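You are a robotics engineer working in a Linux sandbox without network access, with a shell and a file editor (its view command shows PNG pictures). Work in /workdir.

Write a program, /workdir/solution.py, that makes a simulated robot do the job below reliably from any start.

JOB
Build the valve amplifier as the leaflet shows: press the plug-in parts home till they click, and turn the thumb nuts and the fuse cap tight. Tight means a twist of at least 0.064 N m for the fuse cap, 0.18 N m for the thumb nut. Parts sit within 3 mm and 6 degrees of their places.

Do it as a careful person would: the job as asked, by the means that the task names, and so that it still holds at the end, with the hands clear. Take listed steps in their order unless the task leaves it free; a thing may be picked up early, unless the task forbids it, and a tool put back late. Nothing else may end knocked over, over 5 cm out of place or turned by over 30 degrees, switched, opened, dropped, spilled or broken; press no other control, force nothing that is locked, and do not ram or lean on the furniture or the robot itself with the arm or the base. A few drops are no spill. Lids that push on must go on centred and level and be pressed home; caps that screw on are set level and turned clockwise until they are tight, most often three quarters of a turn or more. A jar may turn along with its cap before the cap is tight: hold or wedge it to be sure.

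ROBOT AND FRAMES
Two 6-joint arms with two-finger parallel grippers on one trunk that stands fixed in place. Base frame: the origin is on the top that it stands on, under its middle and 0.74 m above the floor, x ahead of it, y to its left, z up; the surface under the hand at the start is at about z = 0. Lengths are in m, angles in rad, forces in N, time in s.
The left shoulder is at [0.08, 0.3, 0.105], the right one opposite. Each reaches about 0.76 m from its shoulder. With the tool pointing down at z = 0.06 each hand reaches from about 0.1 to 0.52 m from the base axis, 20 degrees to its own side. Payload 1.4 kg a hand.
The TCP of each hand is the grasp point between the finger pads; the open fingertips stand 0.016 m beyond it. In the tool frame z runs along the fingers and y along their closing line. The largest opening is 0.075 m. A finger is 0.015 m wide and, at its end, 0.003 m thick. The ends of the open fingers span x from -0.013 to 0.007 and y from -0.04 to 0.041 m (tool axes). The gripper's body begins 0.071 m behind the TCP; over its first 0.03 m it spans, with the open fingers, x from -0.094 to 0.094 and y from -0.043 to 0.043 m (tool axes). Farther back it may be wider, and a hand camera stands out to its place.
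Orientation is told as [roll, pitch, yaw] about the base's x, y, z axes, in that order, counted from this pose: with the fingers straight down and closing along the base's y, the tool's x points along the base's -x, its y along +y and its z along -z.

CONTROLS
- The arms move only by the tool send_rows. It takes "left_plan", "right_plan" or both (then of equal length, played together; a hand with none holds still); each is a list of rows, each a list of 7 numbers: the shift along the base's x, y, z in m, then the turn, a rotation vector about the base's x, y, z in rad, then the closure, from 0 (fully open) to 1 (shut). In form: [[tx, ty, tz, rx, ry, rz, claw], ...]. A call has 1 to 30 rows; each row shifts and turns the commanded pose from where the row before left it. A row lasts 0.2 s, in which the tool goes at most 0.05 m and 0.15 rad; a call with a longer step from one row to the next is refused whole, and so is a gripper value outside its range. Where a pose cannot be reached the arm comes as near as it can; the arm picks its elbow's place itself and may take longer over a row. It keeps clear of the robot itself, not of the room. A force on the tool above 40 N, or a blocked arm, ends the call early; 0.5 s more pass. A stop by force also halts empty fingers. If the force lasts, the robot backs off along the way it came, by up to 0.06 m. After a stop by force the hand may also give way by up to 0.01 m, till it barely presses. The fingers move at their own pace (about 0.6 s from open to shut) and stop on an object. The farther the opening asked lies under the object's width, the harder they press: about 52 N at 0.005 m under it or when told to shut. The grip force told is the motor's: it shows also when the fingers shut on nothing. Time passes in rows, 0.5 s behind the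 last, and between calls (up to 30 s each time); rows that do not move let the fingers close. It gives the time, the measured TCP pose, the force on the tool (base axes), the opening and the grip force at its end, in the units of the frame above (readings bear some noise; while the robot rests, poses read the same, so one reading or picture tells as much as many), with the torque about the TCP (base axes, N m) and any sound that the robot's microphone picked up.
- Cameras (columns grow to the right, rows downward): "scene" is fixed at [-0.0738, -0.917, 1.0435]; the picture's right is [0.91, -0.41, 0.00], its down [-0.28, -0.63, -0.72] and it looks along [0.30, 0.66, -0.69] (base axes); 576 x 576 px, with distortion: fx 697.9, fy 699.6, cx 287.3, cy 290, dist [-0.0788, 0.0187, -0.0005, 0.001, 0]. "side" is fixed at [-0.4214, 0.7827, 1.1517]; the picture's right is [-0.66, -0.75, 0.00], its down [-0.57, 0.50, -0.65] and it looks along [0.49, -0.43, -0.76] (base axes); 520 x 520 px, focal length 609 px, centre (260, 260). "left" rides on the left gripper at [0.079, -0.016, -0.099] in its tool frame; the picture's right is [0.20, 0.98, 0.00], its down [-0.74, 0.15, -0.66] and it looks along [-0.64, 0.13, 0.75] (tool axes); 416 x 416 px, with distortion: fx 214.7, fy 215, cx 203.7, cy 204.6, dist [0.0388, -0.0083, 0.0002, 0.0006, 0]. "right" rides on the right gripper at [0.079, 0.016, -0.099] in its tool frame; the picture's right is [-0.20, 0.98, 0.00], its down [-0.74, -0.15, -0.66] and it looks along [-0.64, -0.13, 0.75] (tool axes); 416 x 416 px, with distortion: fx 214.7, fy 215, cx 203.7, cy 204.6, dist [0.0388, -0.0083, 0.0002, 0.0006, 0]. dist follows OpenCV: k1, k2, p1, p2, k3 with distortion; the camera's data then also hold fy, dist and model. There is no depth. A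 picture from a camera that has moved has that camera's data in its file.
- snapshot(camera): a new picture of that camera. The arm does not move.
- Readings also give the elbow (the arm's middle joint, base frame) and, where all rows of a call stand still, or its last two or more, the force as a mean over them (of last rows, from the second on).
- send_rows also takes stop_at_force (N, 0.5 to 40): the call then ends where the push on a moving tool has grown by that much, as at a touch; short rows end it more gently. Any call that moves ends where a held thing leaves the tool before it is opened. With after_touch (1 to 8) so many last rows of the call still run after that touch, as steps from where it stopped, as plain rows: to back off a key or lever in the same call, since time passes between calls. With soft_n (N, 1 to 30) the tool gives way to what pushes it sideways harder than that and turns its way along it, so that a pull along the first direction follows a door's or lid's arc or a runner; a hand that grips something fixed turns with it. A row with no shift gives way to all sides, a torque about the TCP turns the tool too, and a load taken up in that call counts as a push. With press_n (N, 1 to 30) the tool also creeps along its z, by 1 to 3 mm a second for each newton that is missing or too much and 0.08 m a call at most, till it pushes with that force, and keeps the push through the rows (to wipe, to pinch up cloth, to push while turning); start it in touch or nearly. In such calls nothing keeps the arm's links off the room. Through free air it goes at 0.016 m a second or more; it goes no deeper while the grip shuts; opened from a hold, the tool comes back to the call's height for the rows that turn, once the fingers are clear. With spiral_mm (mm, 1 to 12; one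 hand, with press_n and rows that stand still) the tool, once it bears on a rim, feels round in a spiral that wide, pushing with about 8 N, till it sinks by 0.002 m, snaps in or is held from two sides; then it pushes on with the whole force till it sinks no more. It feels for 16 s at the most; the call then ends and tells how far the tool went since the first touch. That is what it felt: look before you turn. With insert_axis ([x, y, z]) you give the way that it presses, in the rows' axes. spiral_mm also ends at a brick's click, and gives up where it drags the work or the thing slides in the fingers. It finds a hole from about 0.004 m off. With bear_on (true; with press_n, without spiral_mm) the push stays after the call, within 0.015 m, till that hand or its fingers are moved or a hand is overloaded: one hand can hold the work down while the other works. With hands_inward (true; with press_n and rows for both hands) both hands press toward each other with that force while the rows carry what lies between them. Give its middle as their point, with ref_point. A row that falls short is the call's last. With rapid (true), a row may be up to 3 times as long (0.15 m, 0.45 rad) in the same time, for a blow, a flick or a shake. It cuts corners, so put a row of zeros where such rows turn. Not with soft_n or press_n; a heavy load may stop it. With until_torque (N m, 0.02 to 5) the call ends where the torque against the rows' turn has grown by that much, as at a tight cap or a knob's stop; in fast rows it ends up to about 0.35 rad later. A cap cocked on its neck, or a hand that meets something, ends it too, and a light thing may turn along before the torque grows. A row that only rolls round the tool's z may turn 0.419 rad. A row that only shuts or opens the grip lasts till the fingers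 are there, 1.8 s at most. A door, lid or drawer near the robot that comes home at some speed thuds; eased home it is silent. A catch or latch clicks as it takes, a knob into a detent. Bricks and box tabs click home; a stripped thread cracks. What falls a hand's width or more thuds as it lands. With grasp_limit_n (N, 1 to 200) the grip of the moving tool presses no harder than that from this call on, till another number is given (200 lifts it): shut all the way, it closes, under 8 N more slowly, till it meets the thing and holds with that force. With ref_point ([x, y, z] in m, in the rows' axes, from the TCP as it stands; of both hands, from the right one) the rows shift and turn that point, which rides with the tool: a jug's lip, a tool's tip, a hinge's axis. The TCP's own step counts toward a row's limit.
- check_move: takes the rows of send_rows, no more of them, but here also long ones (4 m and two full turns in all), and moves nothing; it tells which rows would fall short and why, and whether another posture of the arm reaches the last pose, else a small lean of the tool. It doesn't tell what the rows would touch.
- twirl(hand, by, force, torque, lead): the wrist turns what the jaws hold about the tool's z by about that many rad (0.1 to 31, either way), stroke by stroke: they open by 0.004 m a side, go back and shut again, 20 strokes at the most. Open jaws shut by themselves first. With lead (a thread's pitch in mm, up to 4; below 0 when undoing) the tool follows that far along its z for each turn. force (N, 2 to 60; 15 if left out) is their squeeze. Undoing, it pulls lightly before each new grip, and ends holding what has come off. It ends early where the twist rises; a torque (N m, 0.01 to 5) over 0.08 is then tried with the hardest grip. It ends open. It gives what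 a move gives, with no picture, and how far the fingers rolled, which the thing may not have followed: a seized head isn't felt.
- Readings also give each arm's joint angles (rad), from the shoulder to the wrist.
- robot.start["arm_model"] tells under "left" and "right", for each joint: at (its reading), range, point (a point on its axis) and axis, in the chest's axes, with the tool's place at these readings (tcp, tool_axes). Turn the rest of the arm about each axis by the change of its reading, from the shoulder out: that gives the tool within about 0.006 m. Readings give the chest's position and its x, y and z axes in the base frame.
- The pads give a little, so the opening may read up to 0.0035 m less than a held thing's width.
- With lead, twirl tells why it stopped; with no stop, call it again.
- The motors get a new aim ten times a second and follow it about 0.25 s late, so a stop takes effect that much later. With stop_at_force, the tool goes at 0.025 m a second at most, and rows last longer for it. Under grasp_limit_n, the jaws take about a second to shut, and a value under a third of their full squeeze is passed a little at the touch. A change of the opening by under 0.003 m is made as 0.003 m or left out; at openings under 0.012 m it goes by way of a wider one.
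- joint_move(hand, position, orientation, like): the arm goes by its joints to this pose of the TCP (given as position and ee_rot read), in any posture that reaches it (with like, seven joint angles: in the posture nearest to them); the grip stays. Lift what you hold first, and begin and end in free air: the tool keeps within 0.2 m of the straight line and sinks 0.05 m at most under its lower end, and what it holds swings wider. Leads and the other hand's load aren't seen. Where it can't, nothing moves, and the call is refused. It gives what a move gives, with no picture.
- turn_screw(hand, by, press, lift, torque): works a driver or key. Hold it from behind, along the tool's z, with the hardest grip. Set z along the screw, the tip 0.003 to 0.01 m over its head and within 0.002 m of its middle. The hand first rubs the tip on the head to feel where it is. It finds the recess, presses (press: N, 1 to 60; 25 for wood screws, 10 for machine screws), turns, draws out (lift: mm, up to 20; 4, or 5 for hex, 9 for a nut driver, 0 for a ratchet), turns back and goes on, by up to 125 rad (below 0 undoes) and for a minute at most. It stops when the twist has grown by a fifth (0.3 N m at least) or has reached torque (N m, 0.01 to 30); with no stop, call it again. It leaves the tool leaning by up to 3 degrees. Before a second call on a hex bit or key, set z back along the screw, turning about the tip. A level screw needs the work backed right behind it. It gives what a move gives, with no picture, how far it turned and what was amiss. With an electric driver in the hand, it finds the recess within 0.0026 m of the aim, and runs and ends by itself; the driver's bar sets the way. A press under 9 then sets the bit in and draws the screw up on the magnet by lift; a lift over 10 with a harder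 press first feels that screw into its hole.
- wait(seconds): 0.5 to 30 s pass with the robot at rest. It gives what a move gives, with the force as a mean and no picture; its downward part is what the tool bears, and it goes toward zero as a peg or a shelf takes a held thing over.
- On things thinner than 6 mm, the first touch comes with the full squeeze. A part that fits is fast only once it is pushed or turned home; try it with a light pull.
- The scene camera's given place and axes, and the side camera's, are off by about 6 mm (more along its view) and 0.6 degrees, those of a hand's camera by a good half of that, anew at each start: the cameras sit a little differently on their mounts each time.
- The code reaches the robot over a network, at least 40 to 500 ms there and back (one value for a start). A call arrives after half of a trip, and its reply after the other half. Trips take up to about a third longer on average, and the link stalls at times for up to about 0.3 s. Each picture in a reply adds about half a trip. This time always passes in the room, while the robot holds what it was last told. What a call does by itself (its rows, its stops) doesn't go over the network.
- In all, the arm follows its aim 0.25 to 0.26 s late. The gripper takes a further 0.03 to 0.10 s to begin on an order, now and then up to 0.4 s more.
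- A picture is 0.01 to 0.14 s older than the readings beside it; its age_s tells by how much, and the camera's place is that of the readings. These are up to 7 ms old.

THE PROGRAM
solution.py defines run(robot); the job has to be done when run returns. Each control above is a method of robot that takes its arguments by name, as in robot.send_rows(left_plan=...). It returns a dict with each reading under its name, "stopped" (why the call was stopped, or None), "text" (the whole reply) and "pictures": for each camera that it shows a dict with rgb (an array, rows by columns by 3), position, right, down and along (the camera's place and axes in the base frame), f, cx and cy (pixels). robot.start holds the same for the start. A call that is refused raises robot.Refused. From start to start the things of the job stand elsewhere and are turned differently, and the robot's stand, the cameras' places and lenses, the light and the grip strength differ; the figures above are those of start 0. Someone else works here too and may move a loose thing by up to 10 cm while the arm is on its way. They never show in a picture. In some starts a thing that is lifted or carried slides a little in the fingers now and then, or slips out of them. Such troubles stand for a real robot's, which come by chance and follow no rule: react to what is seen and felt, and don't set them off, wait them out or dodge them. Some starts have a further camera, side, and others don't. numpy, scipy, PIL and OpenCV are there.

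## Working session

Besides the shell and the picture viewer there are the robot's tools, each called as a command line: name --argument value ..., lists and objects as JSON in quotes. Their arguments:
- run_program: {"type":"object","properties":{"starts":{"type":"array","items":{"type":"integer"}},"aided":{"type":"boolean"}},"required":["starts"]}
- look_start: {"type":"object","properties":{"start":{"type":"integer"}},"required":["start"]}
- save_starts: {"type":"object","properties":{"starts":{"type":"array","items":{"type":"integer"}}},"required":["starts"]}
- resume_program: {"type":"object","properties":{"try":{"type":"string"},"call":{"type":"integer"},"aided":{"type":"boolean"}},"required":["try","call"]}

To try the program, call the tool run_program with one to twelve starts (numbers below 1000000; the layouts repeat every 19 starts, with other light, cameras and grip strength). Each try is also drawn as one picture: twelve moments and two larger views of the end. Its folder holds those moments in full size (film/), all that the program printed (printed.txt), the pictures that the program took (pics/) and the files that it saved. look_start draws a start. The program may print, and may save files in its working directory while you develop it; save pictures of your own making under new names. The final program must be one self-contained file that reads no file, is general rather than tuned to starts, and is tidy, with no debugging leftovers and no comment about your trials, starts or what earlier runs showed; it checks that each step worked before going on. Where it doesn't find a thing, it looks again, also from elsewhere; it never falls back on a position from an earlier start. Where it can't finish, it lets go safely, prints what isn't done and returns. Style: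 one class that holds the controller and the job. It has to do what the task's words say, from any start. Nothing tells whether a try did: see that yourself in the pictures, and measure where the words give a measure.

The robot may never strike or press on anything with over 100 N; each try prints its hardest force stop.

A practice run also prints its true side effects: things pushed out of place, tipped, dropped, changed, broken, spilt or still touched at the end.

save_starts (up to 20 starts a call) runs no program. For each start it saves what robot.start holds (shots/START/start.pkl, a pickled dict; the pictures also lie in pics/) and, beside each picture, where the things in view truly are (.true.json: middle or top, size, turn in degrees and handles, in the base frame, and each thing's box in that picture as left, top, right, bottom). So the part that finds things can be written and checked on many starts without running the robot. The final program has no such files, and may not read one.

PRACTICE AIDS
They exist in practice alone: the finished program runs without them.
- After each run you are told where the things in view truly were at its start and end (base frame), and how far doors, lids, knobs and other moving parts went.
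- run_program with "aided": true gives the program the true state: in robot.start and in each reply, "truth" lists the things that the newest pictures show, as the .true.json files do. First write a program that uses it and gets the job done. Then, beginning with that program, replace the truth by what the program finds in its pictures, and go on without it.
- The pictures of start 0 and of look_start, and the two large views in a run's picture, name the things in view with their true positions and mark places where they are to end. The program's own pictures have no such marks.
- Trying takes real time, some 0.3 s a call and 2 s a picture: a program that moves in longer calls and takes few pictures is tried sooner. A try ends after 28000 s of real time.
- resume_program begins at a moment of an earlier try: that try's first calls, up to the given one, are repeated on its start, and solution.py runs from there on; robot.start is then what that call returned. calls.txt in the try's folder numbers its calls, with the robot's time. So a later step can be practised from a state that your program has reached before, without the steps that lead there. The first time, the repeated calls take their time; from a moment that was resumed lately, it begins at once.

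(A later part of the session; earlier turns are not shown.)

```bash
cd /workdir; cat src/00_head* src/10_geometry* src/20_things* src/40_plan*
```

```text
"""Builds the valve amplifier of the leaflet with two arms."""
import functools
import itertools
import math
from types import SimpleNamespace as Record

import cv2
import numpy as np
from scipy.spatial.distance import cdist
from scipy.spatial.transform import Rotation

MM = .001
DEG = math.pi / 180

# ---------------------------------------------------------------- rigid motions

X, Y, Z = np.eye(3)


def pose(R=None, p=(0, 0, 0)):
    T = np.eye(4)
    if R is not None:
        T[:3, :3] = R
    T[:3, 3] = p
    return T


def shift(x=0., y=0., z=0.):
    return pose(None, (x, y, z))


def turn(axis, angle):
    return pose(cv2.Rodrigues(np.asarray(axis, float) * angle)[0])


def inverse(T):
    return pose(T[:3, :3].T, -T[:3, :3].T @ T[:3, 3])


def from_twist(d):
    """Pose from a rotation vector and a shift."""
    return pose(cv2.Rodrigues(np.array(d[:3], float))[0], d[3:])


def to_twist(T):
    return np.r_[Rotation.from_matrix(T[:3, :3]).as_rotvec(), T[:3, 3]]


def apply(T, points):
    return np.asarray(points) @ T[:3, :3].T + T[:3, 3]


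def unit(v):
    return v / (np.linalg.norm(v, axis=-1, keepdims=True) + 1e-12)


def along(axis, origin, side=X):
    """Pose at origin whose z is axis and whose x lies as near to side as it can."""
    z = unit(np.asarray(axis, float))
    y = np.cross(z, side)
    y = unit(y if np.linalg.norm(y) > .05 else np.cross(z, np.roll(side, 1)))
    return pose(np.c_[np.cross(y, z), y, z], origin)


def planar(x, y, yaw):
    return shift(x, y) @ turn(Z, yaw)


def angle_between(a, b):
    return math.acos(np.clip(unit(a) @ unit(b), -1, 1))


# ---------------------------------------------------------------- the arms

HANDS = ("left", "right")
OTHER = {"left": "right", "right": "left"}
SIDE = {"left": 1, "right": -1}
ROOT = {hand: np.array([.06, .3 * SIDE[hand], .105]) for hand in HANDS}
DOWN = pose(np.diag([-1., 1, -1]))      # the tool, fingers down, at no roll, pitch or yaw
UPPER_ARM, FOREARM, WRIST, CRANK = .264, .2522, .0737, .2402
TCP = shift(.044, 0, .1666)             # seen from the last joint
OPEN = .075
LIFT = .025                             # how far a part is lifted straight off what it lies on
# Joints: base turn, shoulder, elbow, wrist pitch, wrist swing, roll.
JOINT_AXES = np.array([Z, Y, Y, Y, -X, Z])
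JOINT_STEPS = np.array([[0, 0, 0], [.02, 0, 0], [0, 0, UPPER_ARM], [0, 0, FOREARM],
                        [0, 0, WRIST], [0, 0, 0]])
JOINT_ZERO = np.array([0, 0, -CRANK, CRANK, 0, 0])
LOWER = np.array([-2.3, -1.2, .45, -1.5, -1.3, -2.02])
UPPER = np.array([2.3, 1.9, 2.95, 1.52, 1.3, 2.02])
BACKLASH = np.array([1.7, .6, 0, 0, 1.2, .6]) * 1e-3
CROSS = np.array([np.cross(np.eye(3), axis) for axis in JOINT_AXES])


def link_frames(root, q):
    """Frames of the six links and of the tool for joint angles q (..., 6)."""
    angle = (np.asarray(q) + JOINT_ZERO)[..., None, None]
    steps = np.zeros(angle.shape[:-2] + (4, 4))
    steps[..., :3, :3] = np.eye(3) + np.sin(angle) * CROSS + (1 - np.cos(angle)) * (CROSS @ CROSS)
    steps[..., :3, 3] = JOINT_STEPS
    steps[..., 3, 3] = 1
    frames = [root @ steps[..., 0, :, :]]
    for j in range(1, 6):
        frames.append(frames[-1] @ steps[..., j, :, :])
    return np.stack(frames + [frames[-1] @ TCP], -3)


def joint_angles(root, T):
    """Elbow-up joint angles for tool poses T (..., 4, 4); NaN where out of reach."""
    T = inverse(root) @ T @ inverse(TCP)
    w, tool_x, tool_z = T[..., :3, 3], T[..., :3, 0], T[..., :3, 2]
    base = np.arctan2(w[..., 1], w[..., 0])
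    out = np.stack([np.cos(base), np.sin(base), 0 * base], -1)
    left = np.cross(Z, out)
    swing = np.arcsin(np.clip((tool_z * left).sum(-1), -1, 1))
    pitch = np.arctan2((tool_z * out).sum(-1), tool_z[..., 2]) % (2 * np.pi)
    a = np.hypot(w[..., 0], w[..., 1]) - .02 - WRIST * np.sin(pitch)
    b = w[..., 2] - WRIST * np.cos(pitch)
    c = (a * a + b * b - UPPER_ARM ** 2 - FOREARM ** 2) / (2 * UPPER_ARM * FOREARM)
    bend = np.arccos(np.where(abs(c) <= 1, c, np.nan))
    shoulder = np.arctan2(a, b) - np.arctan2(FOREARM * np.sin(bend), UPPER_ARM + FOREARM * c)
    zero_x = out * np.cos(pitch)[..., None] - Z * np.sin(pitch)[..., None]
    roll = np.arctan2((tool_x * np.cross(tool_z, zero_x)).sum(-1), (tool_x * zero_x).sum(-1))
    return np.stack([base, shoulder, bend + CRANK, pitch - shoulder - bend - CRANK, swing, roll], -1)


def joint_lines(frames):
    """Direction of, and a point on, each joint's axis."""
    return np.einsum("...jab,jb->...ja", frames[..., :6, :3, :3], JOINT_AXES), frames[..., :6, :3, 3]


def gravity_load(root, q):
    """Moment of the hand's weight about each joint, per newton."""
    frames = link_frames(root, q)
    axes, points = joint_lines(frames)
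    middle = frames[..., 5, :3, 3] + .04 * frames[..., 5, :3, 2]
    return (axes * np.cross(middle[..., None, :] - points, -Z)).sum(-1)


def joint_margin(q):
    """How far the nearest joint is from its limit; negative beyond it or out of reach."""
    return np.nan_to_num(np.minimum(q - LOWER, UPPER - q).min(-1), nan=-1)


# The robot as balls: rows of x, y, z, radius in mm.
FINGER_SECTIONS = [(13, -5, 5, 3.4), (7, -11, 6, 4.5), (0, -17, 6, 6), (-8, -25, 7, 8),  # z, x from,
                   (-17, -34, 7, 10.5), (-28, -45, 8, 14), (-41, -60, 9, 20), (-57, -94, 10, 26)]  # to, thickness


def finger_balls():
    balls = []
    for z, x0, x1, thick in FINGER_SECTIONS:
        count = int(np.clip((x1 - x0) / thick + 1, 3, 6))
        balls += [(x, thick / 2, z, thick / 2 + .5) for x in np.linspace(x0 + thick / 2, x1 - thick / 2, count)]
    return np.array(balls) * MM


def hand_balls(hand):
    y = -16 * SIDE[hand]
    palm = [(x, side, -80, 17) for x in (-80, -55, -30, -5) for side in (-29, 0, 29)]
    motor = [(-44, 0, z, 33) for z in (-105, -135, -165)] + [(-78, side, -102, 18) for side in (-15, 15)]
    camera = [(88, y, -106, 25)] + [(x, y * (x + 44) / 127, -134 + (x + 44) * .22, 12) for x in (0, 20, 40, 60)]
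    return np.array(palm + motor + camera) * MM


FINGER_BALLS = finger_balls()
HAND_BALLS = {hand: hand_balls(hand) for hand in HANDS}
LINK_BALLS = np.array([  # link, then a ball in its frame
    (0, 0, 0, -70, 48), (0, 10, 0, -35, 48), (1, 0, 0, 0, 52), (1, 0, 0, 50, 44), (1, 0, 0, 95, 40),
    (1, 0, 0, 135, 40), (1, 0, 0, 175, 40), (1, 0, 0, 215, 46), (2, 0, 0, 0, 56), (2, -50, 0, 10, 46),
    (2, -50, 0, 55, 46), (2, -40, 0, 95, 42), (2, -30, 0, 135, 40), (2, -18, 0, 175, 40), (2, -5, 0, 215, 40),
    (3, 0, 0, 0, 46), (3, -25, 0, 35, 38), (3, -62, 0, 74, 42)])


def robot_balls(hand, frames, width, load=None):
    """Centres (..., n, 3) and radii of the balls of an arm: links, hand, fingers, then the load."""
    finger = FINGER_BALLS + [0, width / 2, 0, 0]
    tool = np.vstack([HAND_BALLS[hand], finger, finger * [1, -1, 1, 1]] + ([] if load is None else [load]))
    links = frames[..., LINK_BALLS[:, 0], :3, :]
    on_links = np.einsum("...nab,nb->...na", links[..., :3], LINK_BALLS[:, 1:4] * MM) + links[..., 3]
    on_tool = tool[:, :3] @ np.swapaxes(frames[..., 6, :3, :3], -1, -2) + frames[..., 6, None, :3, 3]
    return np.concatenate([on_links, on_tool], -2), np.r_[LINK_BALLS[:, 4] * MM, tool[:, 3]]



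# ---------------------------------------------------------------- the things

COLOURS = dict(  # of the ends or the top, and of the sides
    mat=[(65, 90, 105)] * 2, plate=[(160, 150, 130)] * 2, red=[(95, 30, 25), (60, 22, 26)],
    white=[(215, 205, 175), (135, 125, 100)], brass=[(140, 120, 55), (105, 88, 38)],
    copper=[(170, 125, 50), (130, 92, 35)], steel=[(150, 140, 120), (115, 107, 90)],
    brown=[(60, 45, 33), (38, 32, 25)], black=[(36, 36, 31), (22, 22, 19)], gold=[(125, 100, 40), (62, 56, 29)],
    cream=[(155, 153, 125), (85, 88, 75)], scarlet=[(110, 40, 33), (50, 23, 25)], blue=[(32, 54, 98)] * 2,
    grey=[(46, 60, 67)] * 2, core=[(52, 53, 45)] * 2, pins=[(63, 68, 65)] * 2, tin=[(102, 104, 92)] * 2,
    orange=[(160, 90, 55), (110, 58, 35)], wood=[(150, 110, 60), (90, 66, 38)], paper=[(185, 175, 150)] * 2)


def shape(tubes=(), boxes=(), spacing=2):
    """A thing as tubes (x, y, inner and outer radius, foot, top, colour) and boxes (corner, corner, colour) in mm.

    Tubes of glass are solid but do not show.
    """
    shows = np.array([item[-1] != "glass" for item in tubes], bool)
    colours = [COLOURS[item[-1]] for item in list(tubes) + list(boxes) if item[-1] != "glass"]
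    tubes = np.array([item[:6] for item in tubes], float).reshape(-1, 6) * MM
    boxes = np.array([item[:2] for item in boxes], float).reshape(-1, 2, 3) * MM
    corners = [(x + s * r, y + s * r, z) for x, y, _, r, z0, z1 in tubes for s, z in ((-1, z0), (1, z1))]
    corners = np.vstack([np.reshape(corners, (-1, 3)), boxes.reshape(-1, 3)])
    low, high = corners.min(0), corners.max(0)
    return Record(solid=tubes, tubes=tubes[shows], boxes=boxes, colours=np.array(colours, float), spacing=spacing * MM,
                  middle=(low + high) / 2, half=(high - low) / 2)


def turned(*rings):
    """A round part from rings (inner and outer radius, foot, top, colour); its z points up once it is fitted."""
    return shape([(0, 0) + ring for ring in rings])


def valve(length):
    return turned((0, 6.5, 0, 13.5, "pins"), (0, 10.7, 7, length - 7, "glass"), (0, 7, length - 7, length, "glass"),
                  (0, 8.2, 13.5, length - 10, "core"), (0, 5.5, length - 10, length - 7, "core"))


PLATE = 52
BOTH = (-1, 1)
CHASSIS = shape(
    [tube for s in BOTH for tube in (
        (s * 88, -45, 0, 13.3, PLATE, 59, "white"), (s * 29.3, -45, 0, 13.3, PLATE, 59, "white"),
        (s * 62.2, 11.4, 18, 20, PLATE, 60.5, "brass"), (s * 118.4, 75.6, 0, 2.9, PLATE, 103.4, "steel"),
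        (s * 145.4, -45, 0, 5, PLATE, 89, "copper"), (s * 145.4, -45, 0, 3, 89, 103, "steel"),
        (s * 58.1, -91.9, 0, 3, PLATE, 65.2, "steel"))]
    + [(0, 11.4, 9.4, 16.9, PLATE, 62.9, "brown"), (-135.2, 11.4, 0, 6.7, PLATE, 71.8, "black")],
    [((-157.4, -107.2, PLATE - .1), (157.4, 107.2, PLATE), "plate"), ((-165, -115, 12), (165, 115, 48.5), "red"),
     ((-43.8, 49.4, PLATE), (43.8, 105.4, 108.5), "black")], spacing=4.5)

WELLS = [(-65, -30, 9.7), (0, -30, 7.4), (0, 30, 7.4), (65, -30, 7.4), (65, 30, 7.4)]
FUSE_IN_RACK = shift(-.065, .03, .008)
CRADLE = .014                                   # the height at which the guard lies on it
LEAFLET_LEAN = turn(Y, 30 * DEG)
TABLE = np.array([(-.09, -.65), (.8, .65)])     # about its middle

SHAPES = {
    "chassis": CHASSIS,
    "transformer": turned((3.4, 28, 0, 13, "black"), (3.4, 28, 13, 28.5, "gold"), (3.4, 28, 28.5, 42, "black")),
    "nut": turned((3.3, 7, 0, 3.5, "gold"), (3.3, 12.6, 3.5, 14, "gold"), (0, 3.3, 13.5, 13.6, "black")),
    "fuse": turned((0, 3, 0, 32, "cream")),
    "fuse cap": turned((0, 11.2, 0, 23.5, "scarlet")),
    "rectifier": turned((0, 9, 0, 11, "core"), (0, 16, 11, 27, "brown"), (0, 14.8, 27, 80, "glass"), (0, 9, 80, 88, "glass"),
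                        (0, 10.5, 27, 79, "core"), (0, 7, 79, 82, "core")),
    "capacitor": turned((0, 17, 0, 11, "blue"), (0, 17.6, 11, 51.8, "blue"), (0, 13.5, 51.8, 52, "grey")),
    "input valve": valve(54),
    "output valve": valve(77),
    "can": turned((12, 13.5, 0, 49, "tin"), (6, 13.5, 49, 50, "tin"), (0, 12, 1, 48.5, "black")),
    "guard": shape([], [((-158, -23, 0), (158, 23, 5), "orange")], spacing=4),
    "knob": turned((0, 13.7, 0, 17.5, "cream"), (0, 12.5, 17.5, 19, "cream"), (0, 8.8, 19, 19.2, "gold")),
    "rack": shape([(x, y, 0, r, 18, 18.1, "brown") for x, y, r in WELLS] + [(-65, 30, 4, 9.7, 18, 24, "wood")],
                  [((-95, -60, 0), (95, 60, 18), "wood")], spacing=4),
    "cradle": shape([], [((-65, -20, 0), (65, 20, 14), "wood")] + [((x - 6, y - 4, 0), (x + 6, y + 4, 22), "wood")
                                                                  for x in (-58, 58) for y in (-28, 28)]),
    "leaflet": shape([], [((0, -210, 0), (175, 210, 297), "paper")], spacing=8),
    "stand": shape([(0, 0, 0, 52, 0, 45, "black"), (0, 0, 0, 40, 45, 110, "black"), (-22, 0, 0, 38, 110, 200, "black"),
                    (-65, 0, 0, 45, 200, 330, "black"), (-140, 0, 0, 75, 330, 900, "black")],
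                   [((16, y - 104, 0), (104, y + 104, 4), "black") for y in (-300, 300)]),
    "bases": shape([], [((29, y - 108, 0), (91, y + 108, 53), "black") for y in (-300, 300)]),     # shunned by the arms
    "room": shape([], [((800, -900, 0), (900, 900, 900), "paper")] + [((-400, y - 50, 0), (900, y + 50, 900), "paper")
                                                                      for y in (-840, 840)]),
}


def part(width, hold, heights, sweep, places, fix=None, inset=0, glass=False, over=0):
    """How a part is fitted, in mm: its width; the TCP's height over its foot; the heights at which its foot meets its
    place, comes to rest, and is home; how far it is slid about to find the way in; its places on the chassis; and what
    makes it fast. A long part is taken off the mat at inset from its foot. Its foot travels at over, if that is given.
    """
    entry, rest, seat = np.array(heights) * MM
    return Record(width=width * MM, hold=hold * MM, entry=entry, rest=rest, seat=seat, sweep=sweep * MM,
                  places=np.array(places) * MM, fix=fix, inset=inset * MM, glass=glass, over=max(over * MM, entry))


def pair(x, y):
    return [(x, y), (-x, y)]


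PARTS = {
    "transformer": part(56, 23, (106, 52, 52), 2.5, pair(118.4, 75.6)),
    "nut": part(25, 19, (106, 100, 94), 2.5, pair(118.4, 75.6) + pair(145.4, -45), "screw"),
    "fuse": part(6, 38, (71.8, 52, 52), 2.5, [(-135.2, 11.4)]),
    "fuse cap": part(22, 24, (72.5, 67, 64), 3, [(-135.2, 11.4)], "screw"),
    "rectifier": part(29.5, 48, (62.9, 53, 52), 3, [(0, 11.4)], "press", 19, True, 73),
    "capacitor": part(35, 42, (60.5, 53, 52), 3, pair(62.2, 11.4), "press", 15),
    "input valve": part(21, 41, (59, 54, 53), 4, pair(29.3, -45), "press", 14, True, 69),
    "output valve": part(21, 44, (59, 54, 53), 4, pair(88, -45), "press", 14, True, 69),
    "can": part(26.5, 41, (107, 59, 59), 2, pair(29.3, -45), "press", 13),
    "guard": part(46, 9, (109.5, 89, 89), 2.5, [(0, -45)], over=131),
    "knob": part(27, 21, (65.2, 54, 53), 3, pair(58.1, -91.9), "press"),
}
THREADS = {"nut": Record(pitch=MM, squeeze=45, torque=.25), "fuse cap": Record(pitch=MM, squeeze=30, torque=.12)}
ROUND = [kind for kind in PARTS if kind not in ("fuse", "guard")]      # the parts that stand or lie on the mat
STEPS = [(kind, number) for kind in PARTS for number in range(min(len(PARTS[kind].places), 2))]
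STEPS[-2:-2] = [("nut", 2), ("nut", 3)]


def thing(kind, T):
    return Record(kind=kind, shape=SHAPES[kind], T=T, fitted=False, known_end=False, gain=0., rivals=[])


def centre(item):
    return apply(item.T, item.shape.middle)


def lies(item):
    return abs(item.T[2, 2]) < .7


def clearing(kind):
    """How far the hand has to rise to be clear of a part that it has fitted."""
    return max(2 * SHAPES[kind].middle[2] - PARTS[kind].hold, 0) + .028


def solids_of(things):
    """Things as rounded boxes: the motion into each one's frame, its half sizes and its corner radius."""
    frames, sizes = [], []
    for item in things:
        into = inverse(item.T)
        for x, y, _, r, z0, z1 in item.shape.solid:
            frames.append(shift(-x, -y, -(z0 + z1) / 2) @ into)
            sizes.append((r, r, (z1 - z0) / 2, r))
        for low, high in item.shape.boxes:
            frames.append(shift(*-(low + high) / 2) @ into)
            sizes.append((*(high - low) / 2, 0))
    return Record(frames=np.reshape(frames, (-1, 4, 4)), sizes=np.reshape(sizes, (-1, 4)))


def gap_to_solids(centres, radii, solids, far=.05):
    """Distance of each ball from the nearest solid, up to far."""
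    flat, radii = centres.reshape(-1, 3), np.broadcast_to(radii, centres.shape[:-1]).ravel()
    gap = np.full(len(flat), far)
    if len(solids.sizes):
        middles = -np.einsum("nba,nb->na", solids.frames[:, :3, :3], solids.frames[:, :3, 3])
        ball, solid = np.nonzero(cdist(flat, middles) - np.linalg.norm(solids.sizes[:, :3], axis=1) < (far + radii)[:, None])
        frames, sizes = solids.frames[solid], solids.sizes[solid]
        out = abs(np.einsum("nab,nb->na", frames[:, :3, :3], flat[ball]) + frames[:, :3, 3]) - sizes[:, :3]
        side = np.hypot(*np.maximum(out[:, :2] + sizes[:, 3:], 0).T) - sizes[:, 3]
        np.minimum.at(gap, ball, np.hypot(np.maximum(side, 0), np.maximum(out[:, 2], 0)) - radii[ball])
    return gap.reshape(centres.shape[:-1])


def balls_of(item):
    """Balls (x, y, z, radius) that fill a part, in its own frame."""
    balls = []
    for _, _, _, r, z0, z1 in item.shape.solid:
        small = min(r, max((z1 - z0) / 2, 3 * MM))
        ring = [(0, 0)] if small > .7 * r else [((r - small) * math.cos(a), (r - small) * math.sin(a))
                                                for a in np.arange(8) * np.pi / 4]
        count = int(max(z1 - z0 - 2 * small, 0) / small + 1.9)
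        balls += [(x, y, z, small) for x, y in ring for z in np.linspace(z0 + small, z1 - small, count)]
    for low, high in item.shape.boxes:
        balls += [(x, y, (low[2] + high[2]) / 2, 5 * MM) for x in np.linspace(low[0] + 4 * MM, high[0] - 4 * MM, 22)
                  for y in (low[1] + 4 * MM, high[1] - 4 * MM)]
    return np.array(balls)


# ---------------------------------------------------------------- planning and calibration

LEVERS = np.array([.5, .6, .45, .28, .22, .14])     # how far each joint moves the hand at most, per radian


def between(a, b, step=.02):
    """Postures from a to b, so near together that nothing on the arm jumps by more than step."""
    return np.linspace(a, b, int(np.linalg.norm((b - a) * LEVERS) * 1.3 / step) + 2)


def find_way(free, start, goal, random):
    """Corners of a way from one posture to another on which free(postures) holds, or None."""
    def clear(a, b):
        return free(between(a, b)).all()

    def trace(tree, index):
        return [] if index is None else trace(tree, tree[index][1]) + [tree[index][0]]

    def grow(tree, target):
        index = int(np.argmin([np.linalg.norm((q - target) * LEVERS) for q, _ in tree]))
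        line = between(tree[index][0], target)
        count = int(np.argmin(np.r_[free(line), False]))
        if count == len(line) or count > 2:
            tree.append((line[count - 1 if count == len(line) else count - 2], index))
        return count == len(line)

    if clear(start, goal):
        return [start, goal]
    trees = [(start, None)], [(goal, None)]
    for attempt in range(300):
        first, second = trees[attempt % 2], trees[1 - attempt % 2]
        target = start + (goal - start) * random.random() + random.normal(size=6) * min(.25 + attempt / 80, .9)
        grow(first, np.clip(target - [0, .25, .15, 0, 0, 0], LOWER + .1, UPPER - .1))
        if grow(second, first[-1][0]):
            way = trace(trees[0], len(trees[0]) - 1) + trace(trees[1], len(trees[1]) - 1)[-2::-1]
            for _ in range(2):
                dense = [q for a, b in zip(way, way[1:]) for q in between(a, b, .12)[:-1]] + way[-1:]
                way, index = dense[:1], 0
                while index < len(dense) - 1:
                    index = next(k for k in range(len(dense) - 1, index, -1) if k == index + 1 or clear(dense[index], dense[k]))
                    way.append(dense[index])
                way.reverse()
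            return way
    return None


def rows_along(hand, aims, pace=1.):
    """Rows that take the commanded joint angles through these aims, starting and ending gently."""
    def rows(q):
        T = link_frames(pose(None, ROOT[hand]), q)[:, 6]
        return np.c_[np.diff(T[:, :3, 3], axis=0),
                     Rotation.from_matrix(T[1:, :3, :3] @ T[:-1, :3, :3].transpose(0, 2, 1)).as_rotvec()]

    aims = np.vstack([between(a, b, .01)[:-1] for a, b in zip(aims, aims[1:])] + [aims[-1]])
    fine = rows(aims)
    needed = np.max([np.linalg.norm(fine[:, :3], axis=1) / .048, np.linalg.norm(fine[:, 3:], axis=1) / .145,
                     abs(np.diff(aims, axis=0)).max(1) / .25], axis=0)
    time = np.r_[0, np.cumsum(needed / pace + 1e-9)]
    for count in itertools.count(1):
        steps = np.minimum(np.minimum(np.arange(count), np.arange(count)[::-1]) + 1, 2.5) / 2.5
        if steps.sum() >= time[-1]:
            marks = np.r_[0, steps.cumsum()] * time[-1] / steps.sum()
            return list(rows(np.array([np.interp(marks, time, joint) for joint in aims.T]).T))


def grasp(height, lean=0., depth=0.):
    """The tool in a part's frame: it points at the axis at this height, leans from it, and stays back by depth."""
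    return shift(z=height) @ turn(Y, lean) @ DOWN @ shift(z=-depth)


def turns(count=24):
    return np.array([turn(Z, angle) for angle in np.arange(count) * 2 * np.pi / count])


def shifts(direction, lengths):
    return np.array([pose(None, direction * length) for length in lengths])


def spins(kind, count=30):
    """The turns about its z that leave a part as it is."""
    return turns(2 if kind == "guard" else count)


def top_grasps(kind):
    """Grasps along a part's axis, leaning more or less, and what each costs."""
    leans = np.array([0, -8, 8, -15, 16, 24, 32]) * DEG
    offsets = np.array([0, -30, 30, -58, 58, -85, 85] if kind == "guard" else [0]) * MM
    return (np.array([shift(x) @ grasp(PARTS[kind].hold, lean) for x in offsets for lean in leans]),
            np.add.outer((offsets / .05) ** 2, 5 * abs(leans)).ravel())


def meeting_grasps(giver, grip, kind, grasps, costs):
    """The taker's grasps with its fingers across the giver's, so that each hand centres the part one way, and their costs."""
    def hand_at(hand, T, stages):
        balls = [robot_balls(hand, np.tile(T @ shift(z=-back), (7, 1, 1)), PARTS[kind].width + spare) for back, spare in stages]
        return [np.concatenate([part[len(LINK_BALLS):] for part in parts]) for parts in zip(*balls)]

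    across = math.atan2(grip[1, 1], grip[1, 0])
    grasps = np.vstack([turn(Z, across + half) @ grasps for half in (0, np.pi)])
    costs = np.tile(np.array(costs, float), 2)
    giving = hand_at(giver, np.eye(4), ((0, 0), (0, .014), (.012, .014), (.03, .014)))
    for k, held in enumerate(grasps):
        centres, radii = hand_at(OTHER[giver], grip @ held, ((0, 0), (0, .022), (.02, .022)))
        gaps = (cdist(centres, giving[0]) - giving[1]).min(1) - radii
        costs[k] += np.inf if gaps.min() < MM else (np.maximum(1 - gaps / (.004 + radii), 0) ** 2).sum() / 6
    return grasps, costs


def side_grasps(heights, tilts, rolls, skews=(0,)):
    """Grasps across a lying part, whose x is up, and what each costs. A tilt is an angle and whether the hand is turned round."""
    options = list(itertools.product(heights, tilts, rolls, skews))
    return (np.array([shift(z=height) @ turn(X, skew * DEG) @ turn(Z, roll * DEG) @ grasp(0, (90 + tilt) * DEG) @ turn(Z, np.pi * back)
                      for height, (tilt, back), roll, skew in options]),
            np.array([(tilt / 50) ** 2 + (roll / 20) ** 2 + (skew / 18) ** 2 for _, (tilt, _), roll, skew in options]))


def lying(kind):
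    """The pose of a round part that lies at the origin, along x."""
    radius, _, middle = SHAPES[kind].half
    return along(X, radius * Z, Z) @ shift(z=-middle)


def tipped(kind, angle):
    """The pose of a part that is tipped by an angle from the way it rests, and touches the mat."""
    T = turn(Y, angle) @ (lying(kind) if PARTS[kind].inset else np.eye(4))
    balls = balls_of(thing(kind, T))
    return shift(z=(balls[:, 3] - apply(T, balls[:, :3])[:, 2]).max() * (angle != 0)) @ T


@functools.lru_cache(None)
def foot_grasps(giver, kind):
    """Grasps by the foot of a lying part, and what each costs together with each top grasp of the other hand."""
    grasps, costs = side_grasps([PARTS[kind].inset], [(0, 0), (15, 0), (-15, 0), (28, 0), (30, 1), (40, 1)], (0, -10, 10, -20, 20))
    held = grasps @ shifts(-Z, clear_of_mat(lying(kind) @ grasps, PARTS[kind].width + .022))
    tops = top_grasps(kind)[0]
    meetings = np.array([meeting_grasps(giver, inverse(T), kind, tops, np.zeros(len(tops)))[1] for T in held])
    return grasps, costs[:, None] + meetings.reshape(len(held), 2, -1).min(1) / 2


def all_round(kind, grasps, costs):
    """These grasps from all sides."""
    return (spins(kind)[:, None] @ grasps).reshape(-1, 4, 4), np.tile(costs, len(spins(kind)))


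def any_grasps(item):
    """Grasps that are good enough to move a part to a better spot."""
    middle = item.shape.middle[2]
    if item.kind == "guard":
        return all_round(item.kind, *top_grasps(item.kind))
    if lies(item):
        heights = middle + max(middle - 14 * MM, 0) * np.array([0, -.5, .5, -1, 1])
        grasps, costs = side_grasps(heights, itertools.product(range(-50, 51, 10), (0, 1)), range(-32, 33, 8), (0, -25, 25, -42, 42))
        return grasps, costs + np.repeat(abs(heights - middle) * 15, len(costs) // 5)
    leans = np.arange(-60, 61, 10)
    grasps = np.array([grasp(max(middle, 2 * middle - 16 * MM), lean * DEG, 4 * MM) for lean in leans])
    return all_round(item.kind, grasps if item.T[2, 2] > 0 else shift(z=2 * middle) @ turn(X, np.pi) @ grasps, (leans / 35) ** 2)


def clear_of_mat(tools, width):
    """How far each tool pose has to stay back for its fingers to clear the mat."""
    fingers = FINGER_BALLS[:9] + [0, width / 2, 0, 0]
    fingers = np.vstack([fingers, fingers * [1, -1, 1, 1]])
    lowest = (tools[:, 2, :3] @ fingers[:, :3].T - fingers[:, 3]).min(1) + tools[:, 2, 3]
    return np.maximum(1.5 * MM - lowest, 0) / -tools[:, 2, 2]


# What differs between an arm and its readings: the root's pose, the joints' zeros, the camera's seat, and sag.
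MOUNT = {"left": from_twist([-.5987, -.4877, 1.3038, .079, -.0164, -.0994]),
         "right": from_twist([-.5147, -.6322, 1.6907, .079, .0164, -.0994])}
MODEL_SPREAD = np.array([.012] * 3 + [.008] * 3 + [.02] * 3 + [.05] * 3 + [.004] * 3 + [.002, .002, .006]
                        + [1e-6, .05, .05, .15, .15, .15])
CHASSIS_SPREAD = np.array([.02, .02, .02])          # turn, x, y
VIEW_NOISE = np.array([.0012] * 3 + [.0003] * 3)    # of a camera's pose, beyond the model


def arm_model(hand, values):
    return Record(root=pose(None, ROOT[hand]) @ from_twist(values[:6]), zero=values[6:12],
                  mount=MOUNT[hand] @ from_twist(values[12:18]), sag=values[18:])


def true_angles(model, motor, way=0):
    return motor + model.zero + model.sag * gravity_load(model.root, motor) - BACKLASH * way


def motor_angles(model, q, way=0):
    return q - model.zero - model.sag * gravity_load(model.root, q - model.zero) + BACKLASH * way


def seen_from(frame, axes, points):
    """Twists in a frame of turns about these lines."""
    R = frame[:3, :3]
    return np.c_[axes @ R, np.cross(axes, frame[:3, 3] - points) @ R].T


def camera_slopes(hand, values, motor, way, chassis):
    """A hand camera's pose, and how it moves against the chassis with both arms' models and the chassis' pose."""
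    model = arm_model(hand, values.reshape(-1)[:48].reshape(2, 24)[HANDS.index(hand)])
    frames = link_frames(model.root, true_angles(model, motor, way))
    T = frames[6] @ model.mount
    joints = seen_from(T, *joint_lines(frames))
    slides = np.r_[np.zeros((3, 3)), T[:3, :3].T]
    own = np.hstack([seen_from(T, np.eye(3), ROOT[hand]), slides, joints, np.eye(6), joints * gravity_load(model.root, motor)])
    both = [own, 0 * own] if hand == "left" else [0 * own, own]
    return T, np.hstack(both + [-seen_from(T, Z[None], chassis[:3, 3]), -slides[:, :2]])


def view_weight(told):
    """Information on a camera's pose from its picture, less what the model of the arm cannot follow."""
    return np.linalg.inv(np.linalg.inv(told + np.eye(6)) + np.diag(VIEW_NOISE ** 2))


def fit_models(sights, guess, values):
    """Both arms' models and the chassis' pose from sights of it; gives the values, that pose and their covariance."""
    prior = 1 / np.r_[MODEL_SPREAD, MODEL_SPREAD, CHASSIS_SPREAD] ** 2
    for round_ in range(5):
        chassis = shift(*values[49:]) @ guess @ turn(Z, values[48])
        H, g = np.diag(prior), -prior * values
        for sight in sights:
            T, J = camera_slopes(sight.hand, values, sight.motor, sight.way, chassis)
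            error = to_twist(inverse(T) @ chassis @ sight.T)
            weight = sight.weight / (1 + (round_ > 1) * error @ sight.weight @ error / 30)
            H, g = H + J.T @ weight @ J, g + J.T @ weight @ error
        values = values + np.linalg.solve(H, g)
    return values, shift(*values[49:]) @ guess @ turn(Z, values[48]), np.linalg.inv(H)
```

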